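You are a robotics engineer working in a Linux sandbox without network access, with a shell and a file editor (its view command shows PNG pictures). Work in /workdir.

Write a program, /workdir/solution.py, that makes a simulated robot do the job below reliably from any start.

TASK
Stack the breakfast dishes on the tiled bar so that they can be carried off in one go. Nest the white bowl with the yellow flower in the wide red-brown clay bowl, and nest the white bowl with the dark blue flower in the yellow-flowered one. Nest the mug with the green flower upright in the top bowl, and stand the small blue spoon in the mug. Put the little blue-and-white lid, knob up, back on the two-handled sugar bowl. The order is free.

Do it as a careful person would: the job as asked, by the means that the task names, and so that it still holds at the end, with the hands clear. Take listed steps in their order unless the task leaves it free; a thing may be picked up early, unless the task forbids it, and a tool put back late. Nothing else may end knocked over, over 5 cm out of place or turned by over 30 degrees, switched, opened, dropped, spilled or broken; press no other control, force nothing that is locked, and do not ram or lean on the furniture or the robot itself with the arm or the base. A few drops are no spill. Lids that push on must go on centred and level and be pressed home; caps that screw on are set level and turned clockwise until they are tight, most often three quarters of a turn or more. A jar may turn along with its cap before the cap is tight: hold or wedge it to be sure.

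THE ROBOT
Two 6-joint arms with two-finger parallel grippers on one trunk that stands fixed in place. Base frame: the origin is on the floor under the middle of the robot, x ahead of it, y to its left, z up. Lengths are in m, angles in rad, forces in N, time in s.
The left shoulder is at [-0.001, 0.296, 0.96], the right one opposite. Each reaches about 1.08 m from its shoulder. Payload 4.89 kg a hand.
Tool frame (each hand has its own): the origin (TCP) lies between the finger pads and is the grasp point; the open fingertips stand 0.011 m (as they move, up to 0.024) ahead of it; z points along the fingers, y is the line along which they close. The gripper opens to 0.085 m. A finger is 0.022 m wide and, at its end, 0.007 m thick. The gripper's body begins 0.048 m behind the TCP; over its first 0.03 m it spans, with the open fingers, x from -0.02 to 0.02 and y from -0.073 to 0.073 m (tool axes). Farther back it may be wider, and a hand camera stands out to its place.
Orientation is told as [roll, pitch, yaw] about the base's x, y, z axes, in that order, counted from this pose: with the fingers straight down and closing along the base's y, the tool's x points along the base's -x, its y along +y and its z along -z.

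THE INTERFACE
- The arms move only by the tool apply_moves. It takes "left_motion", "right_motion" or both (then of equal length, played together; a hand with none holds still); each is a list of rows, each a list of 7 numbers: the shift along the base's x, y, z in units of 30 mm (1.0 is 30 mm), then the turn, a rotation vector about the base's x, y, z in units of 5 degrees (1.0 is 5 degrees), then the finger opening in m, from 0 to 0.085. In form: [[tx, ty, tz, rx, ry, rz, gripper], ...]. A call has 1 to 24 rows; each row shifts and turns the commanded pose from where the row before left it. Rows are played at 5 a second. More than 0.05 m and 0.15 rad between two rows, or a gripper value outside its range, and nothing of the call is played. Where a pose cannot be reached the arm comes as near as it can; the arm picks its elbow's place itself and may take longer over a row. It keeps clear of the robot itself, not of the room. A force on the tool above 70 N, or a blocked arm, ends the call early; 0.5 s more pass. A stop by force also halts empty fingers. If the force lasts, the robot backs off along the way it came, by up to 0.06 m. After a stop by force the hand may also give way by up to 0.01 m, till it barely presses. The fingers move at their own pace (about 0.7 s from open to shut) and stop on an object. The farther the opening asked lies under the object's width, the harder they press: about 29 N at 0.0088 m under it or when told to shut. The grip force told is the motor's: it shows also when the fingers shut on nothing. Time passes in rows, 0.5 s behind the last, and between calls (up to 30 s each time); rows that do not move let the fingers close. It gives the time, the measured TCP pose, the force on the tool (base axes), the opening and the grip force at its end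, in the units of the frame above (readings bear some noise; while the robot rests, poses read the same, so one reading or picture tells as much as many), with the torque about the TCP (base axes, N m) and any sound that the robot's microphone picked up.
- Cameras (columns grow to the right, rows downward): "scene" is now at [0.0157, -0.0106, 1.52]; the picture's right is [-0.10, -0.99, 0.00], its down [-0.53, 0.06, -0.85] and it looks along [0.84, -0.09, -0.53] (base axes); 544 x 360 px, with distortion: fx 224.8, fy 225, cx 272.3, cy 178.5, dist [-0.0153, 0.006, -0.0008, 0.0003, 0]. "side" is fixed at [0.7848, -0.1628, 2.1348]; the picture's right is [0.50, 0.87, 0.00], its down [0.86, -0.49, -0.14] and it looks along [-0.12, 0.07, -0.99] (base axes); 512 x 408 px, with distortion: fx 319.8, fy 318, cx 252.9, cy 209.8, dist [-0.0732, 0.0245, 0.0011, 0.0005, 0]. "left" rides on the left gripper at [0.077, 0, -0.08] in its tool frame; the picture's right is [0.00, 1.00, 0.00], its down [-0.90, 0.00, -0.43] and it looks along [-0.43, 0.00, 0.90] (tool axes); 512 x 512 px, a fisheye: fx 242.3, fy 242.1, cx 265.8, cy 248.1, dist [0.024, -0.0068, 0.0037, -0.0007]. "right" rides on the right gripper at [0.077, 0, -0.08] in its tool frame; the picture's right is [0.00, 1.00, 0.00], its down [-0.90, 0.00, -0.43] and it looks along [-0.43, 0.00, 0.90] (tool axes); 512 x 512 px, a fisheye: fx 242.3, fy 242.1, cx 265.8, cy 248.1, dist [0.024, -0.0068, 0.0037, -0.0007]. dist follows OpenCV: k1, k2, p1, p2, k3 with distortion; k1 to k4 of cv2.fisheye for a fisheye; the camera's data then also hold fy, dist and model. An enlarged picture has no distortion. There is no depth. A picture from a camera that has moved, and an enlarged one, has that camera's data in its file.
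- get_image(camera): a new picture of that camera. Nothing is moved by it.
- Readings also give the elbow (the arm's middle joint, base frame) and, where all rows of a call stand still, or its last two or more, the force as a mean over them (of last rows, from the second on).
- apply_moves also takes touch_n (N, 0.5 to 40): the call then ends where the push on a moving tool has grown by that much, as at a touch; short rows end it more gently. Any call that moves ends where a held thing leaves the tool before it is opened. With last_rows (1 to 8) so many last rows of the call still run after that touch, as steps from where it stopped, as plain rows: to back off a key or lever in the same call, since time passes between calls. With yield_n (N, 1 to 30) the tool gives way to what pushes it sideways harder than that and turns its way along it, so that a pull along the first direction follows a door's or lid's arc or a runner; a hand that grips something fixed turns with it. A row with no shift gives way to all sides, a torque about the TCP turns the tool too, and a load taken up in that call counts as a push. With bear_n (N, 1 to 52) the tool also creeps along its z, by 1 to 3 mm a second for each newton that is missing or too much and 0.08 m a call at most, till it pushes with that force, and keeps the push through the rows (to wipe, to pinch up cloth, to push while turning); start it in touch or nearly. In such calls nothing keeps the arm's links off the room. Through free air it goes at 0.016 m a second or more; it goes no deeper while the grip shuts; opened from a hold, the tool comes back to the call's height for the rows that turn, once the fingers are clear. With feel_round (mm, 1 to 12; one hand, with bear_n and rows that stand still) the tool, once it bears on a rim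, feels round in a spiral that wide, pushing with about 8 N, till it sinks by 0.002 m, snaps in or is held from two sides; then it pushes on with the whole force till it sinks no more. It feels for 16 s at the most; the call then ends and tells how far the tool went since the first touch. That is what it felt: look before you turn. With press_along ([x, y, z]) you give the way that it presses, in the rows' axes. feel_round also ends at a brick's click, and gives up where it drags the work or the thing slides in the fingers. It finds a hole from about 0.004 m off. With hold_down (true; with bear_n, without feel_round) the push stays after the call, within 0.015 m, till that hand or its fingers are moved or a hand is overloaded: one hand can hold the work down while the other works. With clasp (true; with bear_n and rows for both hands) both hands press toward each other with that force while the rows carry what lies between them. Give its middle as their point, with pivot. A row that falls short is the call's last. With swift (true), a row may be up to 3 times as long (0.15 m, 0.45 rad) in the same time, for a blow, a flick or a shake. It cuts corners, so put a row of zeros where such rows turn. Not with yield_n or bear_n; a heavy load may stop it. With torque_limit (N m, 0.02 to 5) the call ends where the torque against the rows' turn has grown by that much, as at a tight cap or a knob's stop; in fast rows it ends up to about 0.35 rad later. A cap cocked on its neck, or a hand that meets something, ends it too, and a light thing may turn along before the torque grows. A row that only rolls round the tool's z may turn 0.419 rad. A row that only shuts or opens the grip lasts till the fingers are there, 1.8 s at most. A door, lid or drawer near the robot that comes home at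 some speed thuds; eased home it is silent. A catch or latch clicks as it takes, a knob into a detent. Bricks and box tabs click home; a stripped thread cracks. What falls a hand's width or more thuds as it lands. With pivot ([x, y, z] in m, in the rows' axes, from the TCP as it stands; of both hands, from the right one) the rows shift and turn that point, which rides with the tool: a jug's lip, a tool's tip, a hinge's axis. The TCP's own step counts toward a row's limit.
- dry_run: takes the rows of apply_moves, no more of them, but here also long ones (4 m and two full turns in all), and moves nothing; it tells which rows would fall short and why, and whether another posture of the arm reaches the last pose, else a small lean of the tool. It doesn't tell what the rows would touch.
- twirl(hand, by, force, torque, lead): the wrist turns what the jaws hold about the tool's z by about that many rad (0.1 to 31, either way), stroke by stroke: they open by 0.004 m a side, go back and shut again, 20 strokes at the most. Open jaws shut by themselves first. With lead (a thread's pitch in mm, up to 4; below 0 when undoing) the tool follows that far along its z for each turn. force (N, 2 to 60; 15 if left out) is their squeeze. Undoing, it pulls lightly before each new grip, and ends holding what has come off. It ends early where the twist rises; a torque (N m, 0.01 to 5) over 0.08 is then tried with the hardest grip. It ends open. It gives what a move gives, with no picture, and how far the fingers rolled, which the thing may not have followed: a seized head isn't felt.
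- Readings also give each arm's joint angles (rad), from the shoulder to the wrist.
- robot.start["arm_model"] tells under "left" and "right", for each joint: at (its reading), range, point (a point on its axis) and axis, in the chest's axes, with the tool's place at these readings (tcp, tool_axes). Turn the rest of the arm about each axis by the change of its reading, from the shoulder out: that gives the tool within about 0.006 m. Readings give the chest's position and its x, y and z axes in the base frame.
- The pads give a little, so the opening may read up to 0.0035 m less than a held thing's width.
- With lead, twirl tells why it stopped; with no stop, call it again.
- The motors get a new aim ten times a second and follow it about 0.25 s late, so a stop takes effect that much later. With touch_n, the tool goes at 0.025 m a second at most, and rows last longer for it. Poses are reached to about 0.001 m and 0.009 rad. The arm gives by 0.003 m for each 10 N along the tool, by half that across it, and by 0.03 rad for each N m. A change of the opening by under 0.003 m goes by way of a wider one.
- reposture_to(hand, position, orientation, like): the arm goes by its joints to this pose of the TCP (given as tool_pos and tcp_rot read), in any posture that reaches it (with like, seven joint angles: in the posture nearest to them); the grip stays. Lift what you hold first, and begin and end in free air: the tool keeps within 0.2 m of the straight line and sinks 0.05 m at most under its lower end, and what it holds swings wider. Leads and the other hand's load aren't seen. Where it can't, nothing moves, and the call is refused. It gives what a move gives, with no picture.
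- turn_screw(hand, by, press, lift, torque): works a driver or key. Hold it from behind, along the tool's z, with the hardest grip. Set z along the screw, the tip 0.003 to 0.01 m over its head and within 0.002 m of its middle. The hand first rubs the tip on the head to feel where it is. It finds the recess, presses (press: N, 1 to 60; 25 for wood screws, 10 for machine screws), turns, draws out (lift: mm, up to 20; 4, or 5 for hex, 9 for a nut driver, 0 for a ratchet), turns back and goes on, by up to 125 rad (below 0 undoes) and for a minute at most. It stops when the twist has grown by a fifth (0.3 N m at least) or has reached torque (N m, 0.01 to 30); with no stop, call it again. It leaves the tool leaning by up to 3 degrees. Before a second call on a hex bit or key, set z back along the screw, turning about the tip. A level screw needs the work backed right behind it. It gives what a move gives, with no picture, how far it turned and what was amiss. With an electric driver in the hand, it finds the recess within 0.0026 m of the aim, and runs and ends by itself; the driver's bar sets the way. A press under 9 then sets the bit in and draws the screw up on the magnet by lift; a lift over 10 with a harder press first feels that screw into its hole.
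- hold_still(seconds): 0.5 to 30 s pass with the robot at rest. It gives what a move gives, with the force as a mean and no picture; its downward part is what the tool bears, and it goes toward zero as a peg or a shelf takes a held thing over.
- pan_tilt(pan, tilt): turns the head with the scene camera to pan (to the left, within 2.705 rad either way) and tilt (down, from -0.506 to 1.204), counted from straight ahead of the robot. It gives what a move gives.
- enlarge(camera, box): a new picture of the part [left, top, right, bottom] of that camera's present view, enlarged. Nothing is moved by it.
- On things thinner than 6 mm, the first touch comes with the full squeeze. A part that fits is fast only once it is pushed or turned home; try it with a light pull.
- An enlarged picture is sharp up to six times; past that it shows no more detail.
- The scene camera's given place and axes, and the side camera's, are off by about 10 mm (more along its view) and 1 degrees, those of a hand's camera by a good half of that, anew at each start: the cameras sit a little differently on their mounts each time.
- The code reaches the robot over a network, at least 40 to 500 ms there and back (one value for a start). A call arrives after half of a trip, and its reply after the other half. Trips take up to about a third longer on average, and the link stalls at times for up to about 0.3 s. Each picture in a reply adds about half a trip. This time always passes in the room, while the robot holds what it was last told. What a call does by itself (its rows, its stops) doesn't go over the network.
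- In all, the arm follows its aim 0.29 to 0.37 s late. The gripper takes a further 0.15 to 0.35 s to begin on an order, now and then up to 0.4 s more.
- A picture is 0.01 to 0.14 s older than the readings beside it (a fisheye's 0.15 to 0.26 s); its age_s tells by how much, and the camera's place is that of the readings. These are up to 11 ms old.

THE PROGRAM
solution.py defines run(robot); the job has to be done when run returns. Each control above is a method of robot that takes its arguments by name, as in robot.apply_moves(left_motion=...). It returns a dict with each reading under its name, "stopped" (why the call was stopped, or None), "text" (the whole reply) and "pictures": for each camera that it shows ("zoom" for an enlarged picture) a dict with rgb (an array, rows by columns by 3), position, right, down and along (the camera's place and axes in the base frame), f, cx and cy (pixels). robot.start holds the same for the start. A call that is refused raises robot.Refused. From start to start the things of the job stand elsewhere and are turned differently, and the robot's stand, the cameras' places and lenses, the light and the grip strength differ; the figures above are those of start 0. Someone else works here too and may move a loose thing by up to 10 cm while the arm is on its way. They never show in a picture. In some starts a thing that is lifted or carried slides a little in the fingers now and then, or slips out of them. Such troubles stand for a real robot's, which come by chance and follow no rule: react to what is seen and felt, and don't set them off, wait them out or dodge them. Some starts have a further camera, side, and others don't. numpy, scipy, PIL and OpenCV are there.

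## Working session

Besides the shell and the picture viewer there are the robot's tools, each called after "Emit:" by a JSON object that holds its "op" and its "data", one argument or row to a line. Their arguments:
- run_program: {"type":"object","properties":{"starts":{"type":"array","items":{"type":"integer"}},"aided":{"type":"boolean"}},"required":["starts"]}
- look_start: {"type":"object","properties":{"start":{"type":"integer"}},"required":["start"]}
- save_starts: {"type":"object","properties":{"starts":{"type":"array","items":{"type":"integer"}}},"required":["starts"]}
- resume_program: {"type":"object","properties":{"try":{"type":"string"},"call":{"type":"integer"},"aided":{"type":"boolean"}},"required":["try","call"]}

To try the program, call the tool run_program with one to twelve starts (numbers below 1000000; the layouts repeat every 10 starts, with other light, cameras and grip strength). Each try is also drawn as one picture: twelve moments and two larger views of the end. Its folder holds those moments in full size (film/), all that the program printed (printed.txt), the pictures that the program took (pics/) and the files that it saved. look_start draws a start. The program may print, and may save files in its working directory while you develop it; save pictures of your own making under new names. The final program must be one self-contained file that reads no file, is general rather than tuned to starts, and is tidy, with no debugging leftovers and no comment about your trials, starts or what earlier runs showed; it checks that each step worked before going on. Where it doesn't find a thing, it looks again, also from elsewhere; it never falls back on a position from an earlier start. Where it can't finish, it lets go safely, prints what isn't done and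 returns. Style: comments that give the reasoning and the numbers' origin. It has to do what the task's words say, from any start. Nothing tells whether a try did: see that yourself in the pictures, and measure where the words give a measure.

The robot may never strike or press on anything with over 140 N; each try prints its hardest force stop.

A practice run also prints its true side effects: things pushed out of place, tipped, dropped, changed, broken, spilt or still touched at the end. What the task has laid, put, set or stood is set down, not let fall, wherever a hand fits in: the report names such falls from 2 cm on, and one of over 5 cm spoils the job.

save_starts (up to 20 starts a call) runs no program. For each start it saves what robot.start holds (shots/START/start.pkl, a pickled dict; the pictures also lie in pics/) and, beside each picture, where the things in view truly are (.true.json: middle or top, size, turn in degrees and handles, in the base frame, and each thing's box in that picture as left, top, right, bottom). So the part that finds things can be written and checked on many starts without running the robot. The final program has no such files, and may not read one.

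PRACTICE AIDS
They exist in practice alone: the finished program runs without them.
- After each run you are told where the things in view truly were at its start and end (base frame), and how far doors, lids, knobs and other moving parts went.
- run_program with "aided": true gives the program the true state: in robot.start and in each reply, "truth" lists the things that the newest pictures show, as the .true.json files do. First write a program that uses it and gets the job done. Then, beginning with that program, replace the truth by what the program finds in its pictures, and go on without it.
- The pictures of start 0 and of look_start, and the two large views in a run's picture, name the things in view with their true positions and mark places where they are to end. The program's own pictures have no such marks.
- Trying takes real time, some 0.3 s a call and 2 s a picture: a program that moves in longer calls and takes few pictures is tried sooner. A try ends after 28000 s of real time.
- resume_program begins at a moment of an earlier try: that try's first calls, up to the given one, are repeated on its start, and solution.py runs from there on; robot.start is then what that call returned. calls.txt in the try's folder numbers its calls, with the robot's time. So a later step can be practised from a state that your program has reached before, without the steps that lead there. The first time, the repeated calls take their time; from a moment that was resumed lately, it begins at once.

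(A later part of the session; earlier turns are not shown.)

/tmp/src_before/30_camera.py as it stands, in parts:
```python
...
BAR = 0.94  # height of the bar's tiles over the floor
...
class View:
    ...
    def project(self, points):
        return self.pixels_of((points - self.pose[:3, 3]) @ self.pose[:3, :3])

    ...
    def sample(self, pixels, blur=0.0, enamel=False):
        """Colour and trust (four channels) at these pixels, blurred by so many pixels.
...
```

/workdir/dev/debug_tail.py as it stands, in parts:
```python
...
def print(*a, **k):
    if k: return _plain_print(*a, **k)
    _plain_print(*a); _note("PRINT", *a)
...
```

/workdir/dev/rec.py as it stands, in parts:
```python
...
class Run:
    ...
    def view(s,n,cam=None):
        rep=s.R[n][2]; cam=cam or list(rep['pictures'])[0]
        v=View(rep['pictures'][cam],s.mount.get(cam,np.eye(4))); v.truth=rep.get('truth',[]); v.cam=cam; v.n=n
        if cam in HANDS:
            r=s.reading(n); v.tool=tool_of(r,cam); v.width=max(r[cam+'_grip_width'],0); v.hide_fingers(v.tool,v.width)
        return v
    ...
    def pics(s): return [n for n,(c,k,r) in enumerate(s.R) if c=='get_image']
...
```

View /tmp/a.png

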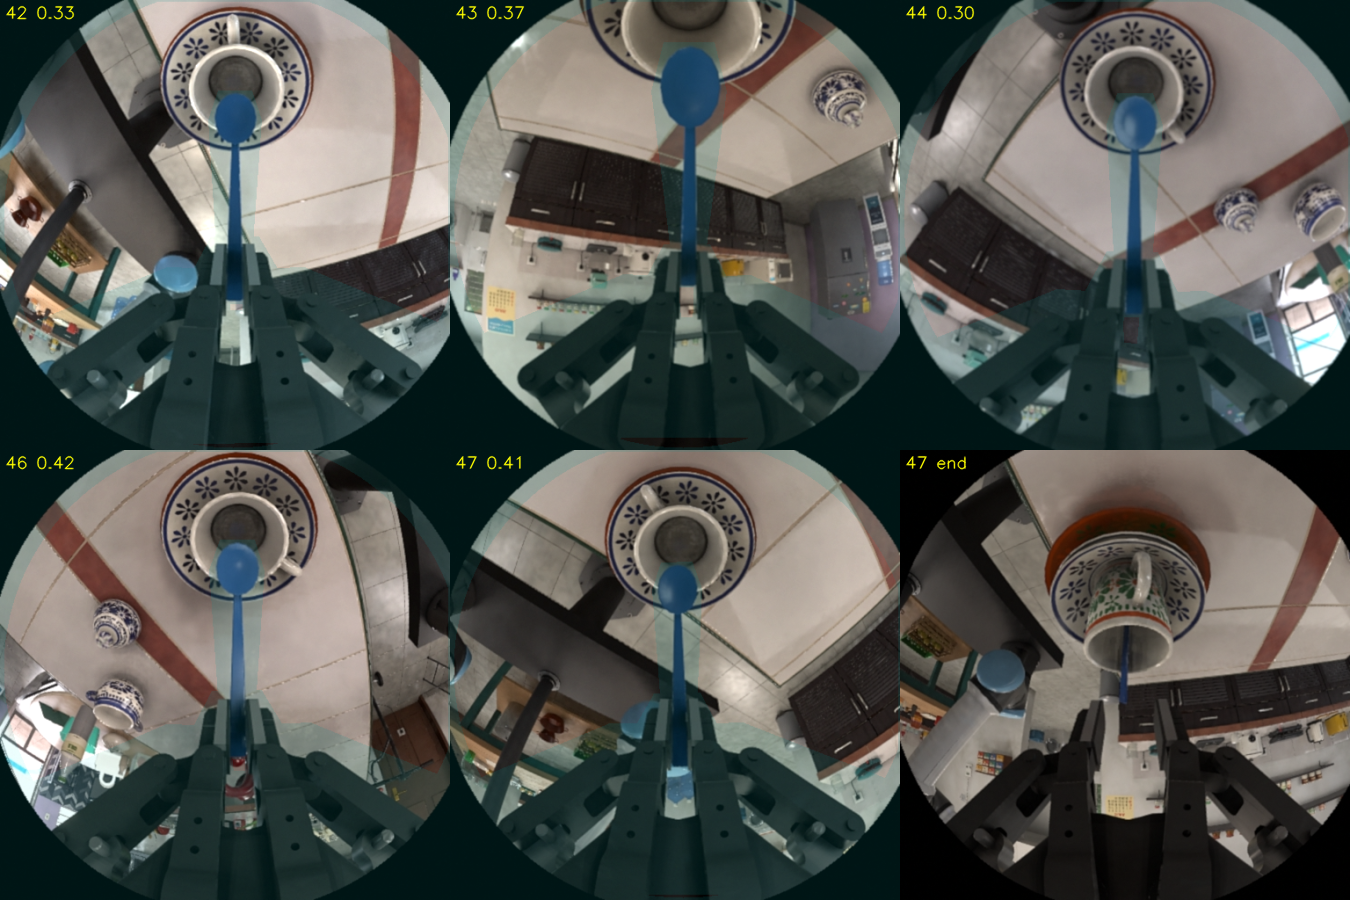

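View /tmp/b.png

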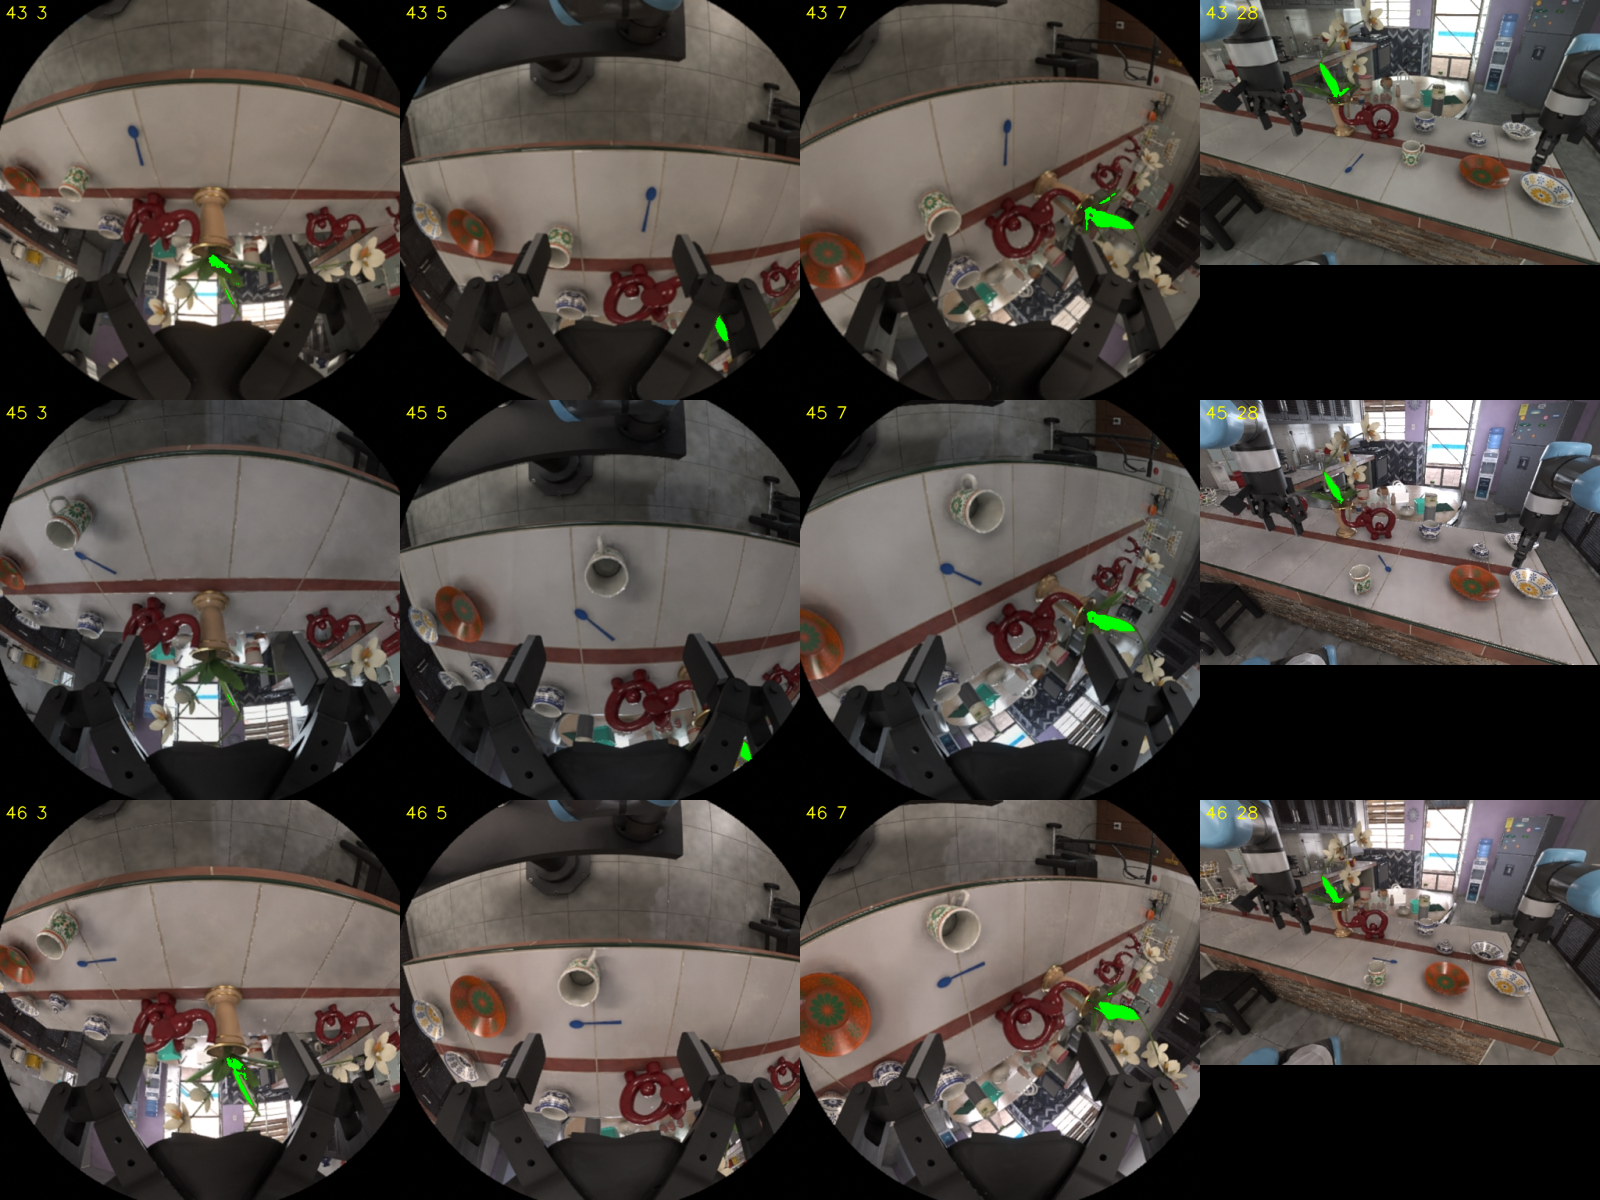

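```bash
cd /workdir && grep -B3 "no clear way" runs/010_start4[357]/trace.txt | cut -c11-170 | head -24; grep -B9 "not near its last" runs/010_start4[46]/trace.txt | cut -c11-150; cat > /tmp/e7.py <<'EOF'
import sys; sys.path.insert(0,'/workdir/dev')
from rec import *
TV={2:(.728,.798),3:(.819,.623),4:(.759,.783),5:(.834,.623),6:(.813,.673),7:(.778,.737)}
ims=[]
for s in range(42,48):
    r=Run(f'010_start{s}'); P=r.pics()
    for n in (P[0],P[2],P[12]):
        v=r.view(n); x,y=TV[s%10]
        c=v.sample(v.project(np.array([[(x,y,BAR+z) for z in (.03,.06,.09,.12,.15)]])))[0]
        print(s,n,np.round(c[:,0],2),np.round(c[:,1]/c[:,0],2),np.round(c[:,2]/c[:,0],2),c[:,3])
EOF
python /tmp/e7.py
```

```text
tart43/trace.txt-[108 290.3] left 3 rows  [0.9217, -0.0938, 1.0149] F [-0.18, 0.24, -0.04] T [0.01, 0.01, -0.02] w 0.0356 20.6  
tart43/trace.txt-[109 292.9] left 8 rows  [0.9213, -0.0948, 1.0549] F [-0.23, 0.01, -0.74] T [0.03, 0.02, -0.01] w 0.0356 20.5  
tart43/trace.txt-[110 292.9]   fit look lid 0.93 at [ 0.9326 -0.0903  0.9798] tilt 0.2 ERR [ 3.5  2.7 -0.2] truetilt 0
tart43/trace.txt:[110 292.9] PRINT Setback: the left hand has no clear way.

tart43/trace.txt-[128 331.1] left 3 rows  [0.9212, -0.0936, 1.0154] F [-0.23, 0.16, -0.1] T [0.0, 0.01, 0.0] w 0.0356 21.1  
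tart43/trace.txt-[129 333.6] left 8 rows  [0.9214, -0.0927, 1.0551] F [-0.1, 0.03, -1.38] T [-0.01, 0.02, 0.01] w 0.0356 21.0  
tart43/trace.txt-[130 333.6]   fit look lid 0.93 at [ 0.9325 -0.0885  0.9796] tilt 0.2 ERR [ 2.4  2.5 -0.4] truetilt 0
tart43/trace.txt:[130 333.6] PRINT Setback: the left hand has no clear way.

tart43/trace.txt-[146 368.8] left 3 rows  [0.92, -0.0956, 1.0159] F [-0.37, 0.29, 0.23] T [0.02, -0.02, 0.0] w 0.036 20.4  
tart43/trace.txt-[147 371.2] left 8 rows  [0.9204, -0.0964, 1.0558] F [0.22, -0.04, -1.12] T [0.04, -0.01, 0.0] w 0.036 20.6  
tart43/trace.txt-[148 371.2]   fit look lid 0.94 at [ 0.932  -0.0922  0.9797] tilt 0.1 ERR [ 2.   2.8 -0.3] truetilt 0
tart43/trace.txt:[148 371.2] PRINT Setback: the left hand has no clear way.

tart45/trace.txt-[125 337.6] left 3 rows  [0.8486, -0.1156, 1.0179] F [-0.21, -0.13, 0.07] T [0.02, -0.03, 0.0] w 0.0353 37.6  
tart45/trace.txt-[126 340.1] left 8 rows  [0.8483, -0.1163, 1.0576] F [-0.33, -0.1, -1.09] T [0.04, 0.02, -0.01] w 0.0353 38.2  
tart45/trace.txt-[127 340.1]   fit look lid 0.89 at [ 0.8504 -0.1237  0.9801] tilt 0.3 ERR [ 1.5 -0.7  0.1] truetilt 0
tart45/trace.txt:[127 340.1] PRINT Setback: the left hand has no clear way.

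tart45/trace.txt-[170 445.1] left 3 rows  [0.8425, -0.1245, 1.0186] F [-0.28, 0.34, 0.2] T [-0.05, -0.02, 0.01] w 0.0357 37.9  
tart45/trace.txt-[171 447.5] left 8 rows  [0.8422, -0.1246, 1.0587] F [0.14, 0.17, -1.22] T [-0.01, 0.02, -0.01] w 0.0357 37.5  
tart45/trace.txt-[172 447.5]   fit look lid 0.93 at [ 0.8496 -0.1232  0.98  ] tilt 0.1 ERR [ 0.6 -0.2  0. ] truetilt 0
tart45/trace.txt:[172 447.5] PRINT Setback: the left hand has no clear way.
tart44/trace.txt-[132 338.1] left 17 rows 2 [0.801, 0.0011, 1.0188] F [-0.2, 0.4, -0.9] T [-0.02, -0.01, 0.03] w 0.0358 27.5 stopped in row 
tart44/trace.txt-[133 340.6] left 5 rows  [0.8009, 0.0011, 1.0188] F [-0.01, 0.28, -0.24] T [-0.01, -0.01, 0.03] w 0.0566 0.1  
tart44/trace.txt-[134 343.0] left 8 rows  [0.7979, 0.0148, 1.0393] F [0.13, -0.01, -0.09] T [-0.01, 0.02, -0.02] w 0.0566 0.1  
tart44/trace.txt-[135 345.1] left 6 rows  [0.7946, 0.0401, 1.0783] F [-0.33, -0.1, -0.15] T [0.03, 0.01, -0.02] w 0.0566 0.0  
tart44/trace.txt-[135 345.1] PRINT Looking round for the lid.
tart44/trace.txt-[136 347.3] left 5 rows  [0.7953, 0.0394, 1.1567] F [0.14, 0.12, 0.55] T [0.02, -0.02, 0.0] w 0.0566 0.2  
tart44/trace.txt-[138 349.9] left 5 rows  [0.7946, 0.1332, 1.1585] F [-0.49, 0.57, 0.07] T [0.0, 0.01, 0.0] w 0.0566 0.1  
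tart44/trace.txt-[140 354.0] left 6 rows  [0.7021, 0.0398, 1.1605] F [-0.14, -0.58, -0.07] T [0.04, -0.02, -0.01] w 0.0566 0.0  
tart44/trace.txt-[142 358.8] left 6 rows  [0.7964, -0.051, 1.1551] F [0.53, -0.06, 0.46] T [0.0, -0.01, -0.02] w 0.0566 0.1  
tart44/trace.txt:[143 358.8] PRINT Setback: the lid is not near its last place.

tart46/trace.txt-[150 366.5] left 18 rows 2 [0.8228, -0.0097, 1.0237] F [-0.18, -0.16, -0.96] T [-0.02, 0.0, 0.0] w 0.0356 33.0  
tart46/trace.txt-[151 368.6] left 17 rows 2 [0.8202, -0.009, 1.0171] F [0.2, -0.7, -0.2] T [-0.01, -0.07, -0.04] w 0.0356 32.6 stopped in ro
tart46/trace.txt-[152 371.0] left 5 rows  [0.8202, -0.009, 1.0171] F [0.12, 0.09, -0.01] T [-0.02, -0.04, 0.02] w 0.0562 0.1  
tart46/trace.txt-[153 373.3] left 8 rows  [0.8056, -0.0221, 1.0342] F [-0.16, 0.13, 0.18] T [-0.03, 0.02, 0.03] w 0.0562 0.1  
tart46/trace.txt-[154 375.3] left 6 rows  [0.7799, -0.0437, 1.0629] F [-0.32, -0.2, 0.11] T [-0.01, 0.0, 0.0] w 0.0562 0.0  
tart46/trace.txt-[154 375.3] PRINT Looking round for the lid.
tart46/trace.txt-[155 377.6] left 5 rows  [0.7803, -0.042, 1.1421] F [-0.27, 0.23, 0.28] T [-0.02, -0.02, 0.02] w 0.0562 0.0  
tart46/trace.txt-[157 380.1] left 5 rows  [0.7799, 0.046, 1.1427] F [-0.1, 0.15, -0.17] T [0.02, 0.01, -0.02] w 0.0562 0.1  
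tart46/trace.txt-[159 384.7] left 6 rows  [0.6898, -0.0449, 1.1419] F [-0.44, -0.09, -0.02] T [0.04, 0.03, 0.02] w 0.0562 0.1  
tart46/trace.txt:[160 384.7] PRINT Setback: the lid is not near its last place.
42 3 [0.76 0.75 0.7  0.63 0.62] [0.21 0.2  0.2  0.2  0.2 ] [-0.31 -0.32 -0.29 -0.29 -0.3 ] [1. 1. 1. 1. 0.]
42 7 [0.35 0.29 0.64 0.79 0.8 ] [ 0.85  1.08 -0.07 -0.09 -0.11] [-0.42 -0.47 -0.    0.   -0.01] [1. 1. 1. 1. 1.]
42 28 [0.47 0.23 0.1  0.23 0.23] [ 0.09  0.    0.06 -0.01  0.04] [-0.15 -0.01 -0.07 -0.01  0.01] [1. 1. 1. 1. 1.]
43 3 [0.77 0.85 0.82 0.81 0.81] [0.24 0.22 0.22 0.22 0.23] [-0.33 -0.34 -0.32 -0.31 -0.32] [1. 1. 1. 1. 1.]
43 7 [0.58 0.52 0.4  0.51 0.73] [0.11 0.54 0.34 0.08 0.05] [-0.2  -0.22 -0.19 -0.16 -0.21] [1. 1. 1. 1. 1.]
43 28 [0.71 0.81 0.73 0.48 0.62] [0.23 0.21 0.28 0.58 0.32] [-0.35 -0.32 -0.3  -0.42 -0.34] [1. 1. 1. 1. 1.]
44 3 [0.69 0.78 0.79 0.81 0.79] [0.2  0.21 0.2  0.2  0.19] [-0.33 -0.33 -0.32 -0.32 -0.33] [1. 1. 1. 1. 1.]
44 7 [0.26 0.81 0.89 0.93 0.88] [ 1.04 -0.1  -0.09 -0.09 -0.11] [-0.54 -0.   -0.    0.   -0.01] [1. 1. 1. 1. 1.]
44 28 [0.68 0.79 0.8  0.8  0.48] [0.21 0.21 0.21 0.21 0.18] [-0.34 -0.33 -0.34 -0.35 -0.32] [1. 1. 1. 1. 1.]
45 3 [0.68 0.75 0.73 0.74 0.77] [0.24 0.24 0.25 0.22 0.22] [-0.35 -0.34 -0.34 -0.33 -0.31] [1. 1. 1. 1. 1.]
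45 7 [0.61 0.44 0.79 0.42 0.47] [0.17 0.6  0.14 0.18 0.26] [-0.25 -0.25 -0.04 -0.23 -0.34] [1. 1. 1. 1. 1.]
45 28 [0.47 0.31 0.6  0.55 0.91] [0.36 1.05 0.16 0.17 0.11] [-0.28 -0.44 -0.12 -0.11 -0.35] [1. 1. 1. 1. 1.]
46 3 [0.8  0.85 0.8  0.8  0.8 ] [0.22 0.22 0.22 0.21 0.22] [-0.33 -0.32 -0.32 -0.32 -0.33] [1. 1. 1. 1. 1.]
46 7 [0.72 0.57 0.62 0.62 0.61] [ 0.09  0.48  0.04 -0.02  0.01] [-0.13 -0.19 -0.01 -0.08 -0.13] [1. 1. 1. 1. 1.]
46 28 [0.6  0.42 0.71 0.78 0.54] [ 0.27  0.85  0.05 -0.02  0.19] [-0.21 -0.39 -0.06 -0.05 -0.36] [1. 1. 1. 1. 1.]
47 3 [0.73 0.75 0.65 0.67 0.68] [0.22 0.22 0.22 0.21 0.21] [-0.31 -0.3  -0.31 -0.3  -0.31] [1. 1. 1. 1. 1.]
47 7 [0.6  0.32 0.65 0.65 0.67] [ 0.2   1.09 -0.09 -0.06 -0.1 ] [-0.16 -0.49 -0.01 -0.01 -0.02] [1. 1. 1. 1. 1.]
47 28 [0.5  0.37 0.67 0.72 0.76] [ 0.21  0.74  0.2  -0.06 -0.08] [-0.34 -0.34 -0.1  -0.05 -0.02] [1. 1. 1. 1. 1.]
```

```bash
cd /workdir && ls -la . src dev && wc -l src/*.py && cat build.sh && cat src/00_head.py src/10_geometry.py
```

```text
.:
total 116
drwxr-xr-x  8 agent agent  4096 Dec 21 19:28 .
drwxr-xr-x 22 root  root   4096 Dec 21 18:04 ..
-rwxr-xr-x  1 agent agent   188 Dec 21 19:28 build.sh
drwxr-xr-x  2 agent agent  4096 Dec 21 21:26 dev
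-rw-r--r--  1 agent agent   540 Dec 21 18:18 lay.py
drwxr-xr-x  2 agent agent  4096 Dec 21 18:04 pics
drwxr-xr-x 37 agent agent  4096 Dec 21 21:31 runs
drwxr-xr-x 22 agent agent  4096 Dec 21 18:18 shots
-rw-r--r--  1 agent agent 74022 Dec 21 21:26 solution.py
drwxr-xr-x  2 agent agent  4096 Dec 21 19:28 src
drwxr-xr-x  3 agent agent  4096 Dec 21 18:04 start0

dev:
total 80
drwxr-xr-x 2 agent agent 4096 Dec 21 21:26 .
drwxr-xr-x 8 agent agent 4096 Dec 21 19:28 ..
-rw-r--r-- 1 agent agent 1452 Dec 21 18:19 base0.py
-rw-r--r-- 1 agent agent 3250 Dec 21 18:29 calib_sift.py
-rw-r--r-- 1 agent agent 3130 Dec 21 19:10 data.py
-rw-r--r-- 1 agent agent 4941 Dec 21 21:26 debug_tail.py
-rw-r--r-- 1 agent agent 1859 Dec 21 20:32 exp_spoon.py
-rw-r--r-- 1 agent agent 1921 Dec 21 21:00 learn.py
-rw-r--r-- 1 agent agent 3307 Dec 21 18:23 lib0.py
-rw-r--r-- 1 agent agent  293 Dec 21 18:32 m0.pkl
-rw-r--r-- 1 agent agent  651 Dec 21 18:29 mont.py
-rw-r--r-- 1 agent agent 3433 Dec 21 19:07 mounts.pkl
-rw-r--r-- 1 agent agent  982 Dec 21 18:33 ov.py
-rw-r--r-- 1 agent agent 1463 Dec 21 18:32 prof.py
-rw-r--r-- 1 agent agent 2710 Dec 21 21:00 rec.py
-rw-r--r-- 1 agent agent  434 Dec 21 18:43 show.py
-rw-r--r-- 1 agent agent 1648 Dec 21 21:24 t.py
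-rw-r--r-- 1 agent agent 1882 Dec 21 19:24 t2.py
-rw-r--r-- 1 agent agent 1757 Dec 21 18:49 unwrap.py

src:
total 96
drwxr-xr-x 2 agent agent  4096 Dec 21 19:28 .
drwxr-xr-x 8 agent agent  4096 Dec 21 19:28 ..
-rw-r--r-- 1 agent agent   265 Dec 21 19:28 00_head.py
-rw-r--r-- 1 agent agent  2846 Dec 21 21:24 10_geometry.py
-rw-r--r-- 1 agent agent  2510 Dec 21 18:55 20_arm.py
-rw-r--r-- 1 agent agent  8514 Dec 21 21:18 30_camera.py
-rw-r--r-- 1 agent agent 19414 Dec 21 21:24 40_shapes.py
-rw-r--r-- 1 agent agent  9191 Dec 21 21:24 50_room.py
-rw-r--r-- 1 agent agent  4121 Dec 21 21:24 60_robot.py
-rw-r--r-- 1 agent agent 22221 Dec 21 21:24 70_job.py
   10 src/00_head.py
   83 src/10_geometry.py
   48 src/20_arm.py
  166 src/30_camera.py
  375 src/40_shapes.py
  169 src/50_room.py
   94 src/60_robot.py
  443 src/70_job.py
 1388 total
#!/bin/bash
cd /workdir
cat src/*.py > solution.py
[ "$1" = dev ] && cat dev/debug_tail.py >> solution.py
python -c "import ast;ast.parse(open('solution.py').read())" && wc -l solution.py
from functools import lru_cache
from itertools import combinations, product
from typing import NamedTuple

import cv2
import numpy as np
from scipy.optimize import least_squares
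from scipy.spatial.distance import cdist
from scipy.spatial.transform import Rotation

# ---------------------------------------------------------------------------
# Poses (4 x 4 matrices in the base frame; metres and radians throughout)
# ---------------------------------------------------------------------------

UP = np.array([0.0, 0.0, 1.0])
FINGERS_DOWN = np.diag([-1.0, 1.0, -1.0, 1.0])  # the tool at roll = pitch = yaw = 0


def shift(x=0.0, y=0.0, z=0.0):
    """A translation, or an array of them."""
    x, y, z = np.broadcast_arrays(x, y, z)
    pose = np.tile(np.eye(4), x.shape + (1, 1))
    pose[..., 0, 3], pose[..., 1, 3], pose[..., 2, 3] = x, y, z
    return pose


def turn(axis, angle):
    """A rotation about the axis "x", "y" or "z", or an array of them."""
    i, j = {"x": (1, 2), "y": (2, 0), "z": (0, 1)}[axis]
    pose = np.tile(np.eye(4), np.shape(angle) + (1, 1))
    pose[..., i, i] = pose[..., j, j] = np.cos(angle)
    pose[..., j, i] = np.sin(angle)
    pose[..., i, j] = -np.sin(angle)
    return pose


def nudge(step):
    """The pose of a shift (first three numbers) and a rotation vector (last three)."""
    step = np.asarray(step, float)
    pose = shift(step[..., 0], step[..., 1], step[..., 2])
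    pose[..., :3, :3] = Rotation.from_rotvec(step[..., 3:].copy()).as_matrix()
    return pose


def step_between(a, b):
    """The shift and the rotation vector, in base axes, that lead from pose a to pose b."""
    rotation = b[..., :3, :3] @ np.swapaxes(a[..., :3, :3], -1, -2)
    return np.concatenate([b[..., :3, 3] - a[..., :3, 3],
                           Rotation.from_matrix(rotation).as_rotvec()], -1)


def stepped(pose, step):
    """The pose after such a step: the inverse of step_between."""
    change = nudge(step)
    result = change @ pose
    result[..., :3, 3] = pose[..., :3, 3] + change[..., :3, 3]
    return result


def line(a, b, count):
    """Evenly spaced poses from a to b, both included."""
    return stepped(a, np.linspace(0, 1, count)[:, None] * step_between(a, b))


def transform(pose, points):
    """Points (n, 3) of a pose's own frame, told in the base frame."""
    return points @ np.swapaxes(pose[..., :3, :3], -1, -2) + pose[..., None, :3, 3]


def leaning(place, azimuth, lean=0.0, roll=0.0):
    """The tool at a place, its fingers leaning from straight down toward the azimuth."""
    return shift(*place) @ turn("z", azimuth) @ turn("y", -lean) @ turn("z", roll) @ FINGERS_DOWN


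def raised(pose, height):
    return shift(z=height) @ pose


def backed_off(tool, way=0.07):
    """The tool drawn back along its fingers; 70 mm takes them clear of any dish."""
    return tool @ shift(z=-way)


def tilt_of(pose):
    """How far the z axis of a thing is from upright."""
    return np.arccos(np.clip(pose[2, 2], -1, 1))


def distance(a, b):
    """The horizontal distance between two poses."""
    return np.linalg.norm(a[:2, 3] - b[:2, 3])
```

```bash
cd /workdir && cat src/20_arm.py src/30_camera.py
```

```text
# ---------------------------------------------------------------------------
# The arms
# ---------------------------------------------------------------------------

HANDS = ("left", "right")

# The right arm as robot.start["arm_model"] gives it; the left one is its mirror image.
SHOULDER = np.array([0.06, -0.42, 0.96])
UPPER_ARM, FOREARM, WRIST_SIDE, WRIST_AHEAD, WRIST_TO_TCP = 0.425, 0.392, 0.134, 0.1, 0.242
MIRROR = np.diag([1.0, -1.0, 1.0, 1.0])
# The joints' ranges, drawn in so that the elbow stays bent and the middle wrist
# joint stays 20 degrees off the line-up in which the wrist locks.
JOINT_LOW = np.array([-2.0, -1.5, 0.25, -1.05, 0.35, -3.0])
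JOINT_HIGH = np.array([2.0, 1.8, 2.6, 4.6, 2.79, 3.0])


def joints_for(hand, tool):
    """The six joint angles that give a tool pose with the elbow up; NaN if out of reach."""
    if hand == "left":
        tool = MIRROR @ tool @ MIRROR
    x, y, z = np.moveaxis(tool[..., :3, 3] - WRIST_TO_TCP * tool[..., :3, 2] - SHOULDER, -1, 0)
    with np.errstate(invalid="ignore"):
        out = np.sqrt(x * x + y * y - WRIST_SIDE ** 2)
        pan = np.arctan2(y, x) - np.arctan2(WRIST_SIDE, out)
        m = turn("z", -pan) @ tool @ FINGERS_DOWN
        pitch = np.arctan2(m[..., 0, 2], m[..., 2, 2])
        out, z = out - WRIST_AHEAD * np.cos(pitch), z + WRIST_AHEAD * np.sin(pitch)
        elbow = np.arccos((out * out + z * z - UPPER_ARM ** 2 - FOREARM ** 2)
                          / (2 * UPPER_ARM * FOREARM))
        lift = np.arctan2(out, z) - np.arctan2(FOREARM * np.sin(elbow),
                                               UPPER_ARM + FOREARM * np.cos(elbow))
        return np.stack([pan, lift, elbow, lift + elbow - pitch,
                         np.arccos(np.clip(-m[..., 1, 2], -1, 1)),
                         -np.arctan2(m[..., 1, 0], m[..., 1, 1])], -1)


def links_for(hand, joints):
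    """The frames of the elbow, the forearm's end, the wrist and the tool."""
    pan, lift, elbow, wrist1, wrist2, wrist3 = np.moveaxis(joints, -1, 0)
    at_elbow = shift(*SHOULDER) @ turn("z", pan) @ turn("y", lift) @ shift(z=UPPER_ARM)
    at_end = at_elbow @ turn("y", elbow) @ shift(z=FOREARM)
    at_wrist = at_end @ turn("y", -wrist1) @ shift(y=WRIST_SIDE)
    tool = (at_wrist @ shift(x=WRIST_AHEAD) @ turn("x", np.pi / 2 - wrist2) @ turn("z", -wrist3)
            @ FINGERS_DOWN @ shift(z=WRIST_TO_TCP))
    frames = [at_elbow, at_end, at_wrist, tool]
    return [MIRROR @ f @ MIRROR for f in frames] if hand == "left" else frames


# ---------------------------------------------------------------------------
# Cameras
# ---------------------------------------------------------------------------

BAR = 0.94  # height of the bar's tiles over the floor
# Where things are looked for: all of the bar that either hand can reach.
SEARCH_X, SEARCH_Y = (0.30, 1.16), (-0.62, 0.90)

# White-balanced RGB to brightness, red against green, and blue against yellow.
OPPONENTS = np.array([[1 / 3, 1 / 3, 1 / 3], [1, -1, 0], [-0.5, -0.5, 1]], np.float32)


def grid(xs, ys, z):
    """A level grid of points, shaped (len(xs), len(ys), 3)."""
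    return np.stack(np.broadcast_arrays(xs[:, None], ys[None, :], z), -1)


def fingertip(opening):
    """How far the tips stand ahead of the TCP: 11 mm wide open, 24 mm shut, on an arc."""
    return np.interp(opening, [0.0, 0.03, 0.06, 0.085], [0.024, 0.0235, 0.019, 0.011])


class View:
    """One picture, its camera, and which of its pixels may be trusted."""

    def __init__(self, picture, mount=np.eye(4)):
        self.told = shift(*picture["position"])
        self.told[:3, :3] = np.transpose([picture["right"], picture["down"], picture["along"]])
        self.pose = self.told @ mount
        self.focal = np.array([picture["f"], picture.get("fy", picture["f"])], np.float32)
        self.centre = np.array([picture["cx"], picture["cy"]], np.float32)
        self.fisheye = picture.get("model") == "fisheye"
        self.dist = [float(k) for k in picture.get("dist", [0] * 5)]
        self.rgb = np.ascontiguousarray(picture["rgb"])
        self.clear = np.zeros(self.rgb.shape[:2], np.uint8)
        self.clear[2:-2, 2:-2] = 1
        if self.fisheye:  # its picture goes black beyond about 1.1 rad off the axis
            disc = np.zeros_like(self.clear)
            cv2.circle(disc, tuple(map(int, self.centre)), int(1.08 * self.focal[0]), 1, -1)
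            self.clear &= disc
        # The bright, nearly grey pixels are the tiles and the glaze. Dividing by
        # their colour takes out the camera's gain and colour cast.
        pixels = self.rgb[self.clear > 0][::7].astype(np.float32)
        pixels = pixels[np.ptp(pixels, axis=1) < 0.28 * pixels.max(1)]
        light = pixels.sum(1)
        white = np.median(pixels[light >= np.percentile(light, 60)], axis=0)
        self.colour = (self.rgb.astype(np.float32) / white) @ OPPONENTS.T
        self.blurred = None

    def pixels_of(self, local):
        """Where points given in the camera's own frame lie in the picture."""
        x, y, z = np.moveaxis(local, -1, 0)
        k = self.dist
        if self.fisheye:
            r = np.sqrt(x * x + y * y) + 1e-9
            angle = np.minimum(np.arctan2(r, z), 1.5)
            a2 = angle * angle
            scale = angle * (1 + a2 * (k[0] + a2 * (k[1] + a2 * (k[2] + a2 * k[3])))) / r
            u, v = x * scale, y * scale
        else:
            x, y = (np.clip(c / np.maximum(z, 1e-4), -2, 2) for c in (x, y))
            r2 = x * x + y * y
            scale = 1 + r2 * (k[0] + r2 * (k[1] + r2 * k[4]))
            u = x * scale + 2 * k[2] * x * y + k[3] * (r2 + 2 * x * x)
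            v = y * scale + 2 * k[3] * x * y + k[2] * (r2 + 2 * y * y)
        return (np.stack([u, v], -1) * self.focal + self.centre).astype(np.float32)

    def project(self, points):
        return self.pixels_of((points - self.pose[:3, 3]) @ self.pose[:3, :3])

    def hide(self, points):
        """Distrust the pixels that a convex body with these corners covers."""
        cv2.fillConvexPoly(self.clear, cv2.convexHull(np.int32(self.project(points))), 0)
        self.blurred = None

    def hide_fingers(self, tool, opening):
        """Distrust the pads, the links that flare out behind them and the gripper's body."""
        gap, tip = opening / 2, fingertip(opening)
        pad = [(gap - 0.001, tip + 0.001), (gap + 0.009, tip + 0.001),
               (gap + 0.017, tip - 0.04), (gap - 0.001, tip - 0.04)]
        links = [(gap - 0.001, tip - 0.038), (gap + 0.024, tip - 0.038),
                 (0.085, -0.065), (0.03, -0.08), (0.0, -0.065)]
        body = [(-0.045, -0.05), (0.045, -0.05), (0.06, -0.085), (-0.06, -0.085)]
        for outline, half_width in ((pad, 0.012), (links, 0.02), (body, 0.03)):
            for side in (-1, 1):
                self.hide(transform(tool, np.array(
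                    [(x, side * y, z) for y, z in outline for x in (-half_width, half_width)])))

    def sample(self, pixels, blur=0.0, enamel=False):
        """Colour and trust (four channels) at these pixels, blurred by so many pixels.

        With `enamel`, the colour is 1 where it is the spoon's blue and 0 elsewhere.
        """
        level = int(np.clip(np.round(np.log2(max(blur, 0.1)) * 2), -2, 8))
        if self.blurred is None or self.blurred[0] != (level, enamel):
            colour = self.colour
            if enamel:
                # The spoon reads -0.19 and 0.45 in the two hues, half that in shade or
                # glint. The dishes' navy ink has next to none of the first.
                hue = np.minimum(colour[..., 1] / -0.04, colour[..., 2] / 0.18)
                colour = np.dstack([np.clip(2 * hue - 1, 0, 1)] * 3)
            if level > -2:
                colour = cv2.GaussianBlur(colour, (0, 0), 2 ** (level / 2))
            self.blurred = (level, enamel), np.dstack([colour, np.float32(self.clear)])
        flat = pixels.reshape(len(pixels), -1, 2)
        found = cv2.remap(self.blurred[1], flat, None, cv2.INTER_LINEAR)
        return found.reshape(pixels.shape[:-1] + (4,))


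def landmarks(view):
    """SIFT features of a view, as base-frame directions' ground points and descriptors.

    The picture is first laid flat on a plane at the dishes' middle height, 1 mm to
    the pixel, so that a painted petal looks alike from every side.
    """
    xs, ys = np.arange(*SEARCH_X, 0.001), np.arange(*SEARCH_Y, 0.001)
    pixels = view.project(grid(xs, ys, BAR + 0.02))
    flat = cv2.cvtColor(cv2.remap(view.rgb, pixels, None, cv2.INTER_CUBIC), cv2.COLOR_RGB2GRAY)
    trusted = cv2.remap(cv2.erode(view.clear, np.ones((15, 15))), pixels, None, cv2.INTER_NEAREST)
    sift = cv2.SIFT_create(nfeatures=1500, contrastThreshold=0.015)
    keys = list({key.pt: key for key in sift.detect(flat, trusted)}.values())
    for key in keys:
        key.angle = 0  # all the flat pictures lie the same way round
    keys, descriptors = sift.compute(flat, keys)
    if len(keys) < 2:
        return np.zeros((0, 3)), np.zeros((0, 128))
    column, row = (np.array([key.pt for key in keys]) - 0.25).T  # SIFT's quarter-pixel offset
    return np.c_[xs[0] + 0.001 * row, ys[0] + 0.001 * column, 0 * row + BAR + 0.02], descriptors


def calibrate(views):
    """How a hand's camera really sits on its mount.

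    The told mount is off by some 5 mm and 0.5 degrees, more than the lid's play.
    With the true one, rays to the same landmark from any two views meet.
    """
    marks = [landmarks(view) for view in views]
    pairs = []
    for i, j in combinations(range(len(views)), 2):
        (at_i, look_i), (at_j, look_j) = marks[i], marks[j]
        if min(len(at_i), len(at_j)) < 2:
            continue
        unlike = cdist(look_i, look_j) + 1e4 * (cdist(at_i, at_j) > 0.05)
        best, (first, second) = unlike.argmin(1), np.sort(unlike, 1)[:, :2].T
        sure = (first < np.minimum(0.8 * second, 250)) & (unlike.argmin(0)[best] == range(len(best)))
        ends = [(views[k].told, transform(np.linalg.inv(views[k].pose), at))
                for k, at in ((i, at_i[sure]), (j, at_j[best[sure]]))]
        pairs.append([(told, ray / np.linalg.norm(ray, axis=1)[:, None]) for told, ray in ends])

    def misses(step):
        """By how many pixels each pair of rays misses, and a weak pull to the told mount."""
        parts = [step / [0.02, 0.02, 0.02, 0.04, 0.04, 0.04]]
        for (told_a, ray_a), (told_b, ray_b) in pairs:
            a, b = told_a @ nudge(step), told_b @ nudge(step)
            ray_a, ray_b = ray_a @ a[:3, :3].T, ray_b @ b[:3, :3].T
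            base = b[:3, 3] - a[:3, 3]
            size = np.linalg.norm(np.c_[np.cross(ray_a, base), np.cross(ray_b, base)], axis=1)
            parts.append(views[0].focal[0] * (np.cross(ray_a, ray_b) @ base) / size)
        return np.concatenate(parts)

    step = np.zeros(6)
    for tolerance in (3.0, 1.0, 0.4):  # pixels; wrong matches count for less each round
        step = least_squares(misses, step, loss="cauchy", f_scale=tolerance, x_scale=0.005).x
    return nudge(step)
```

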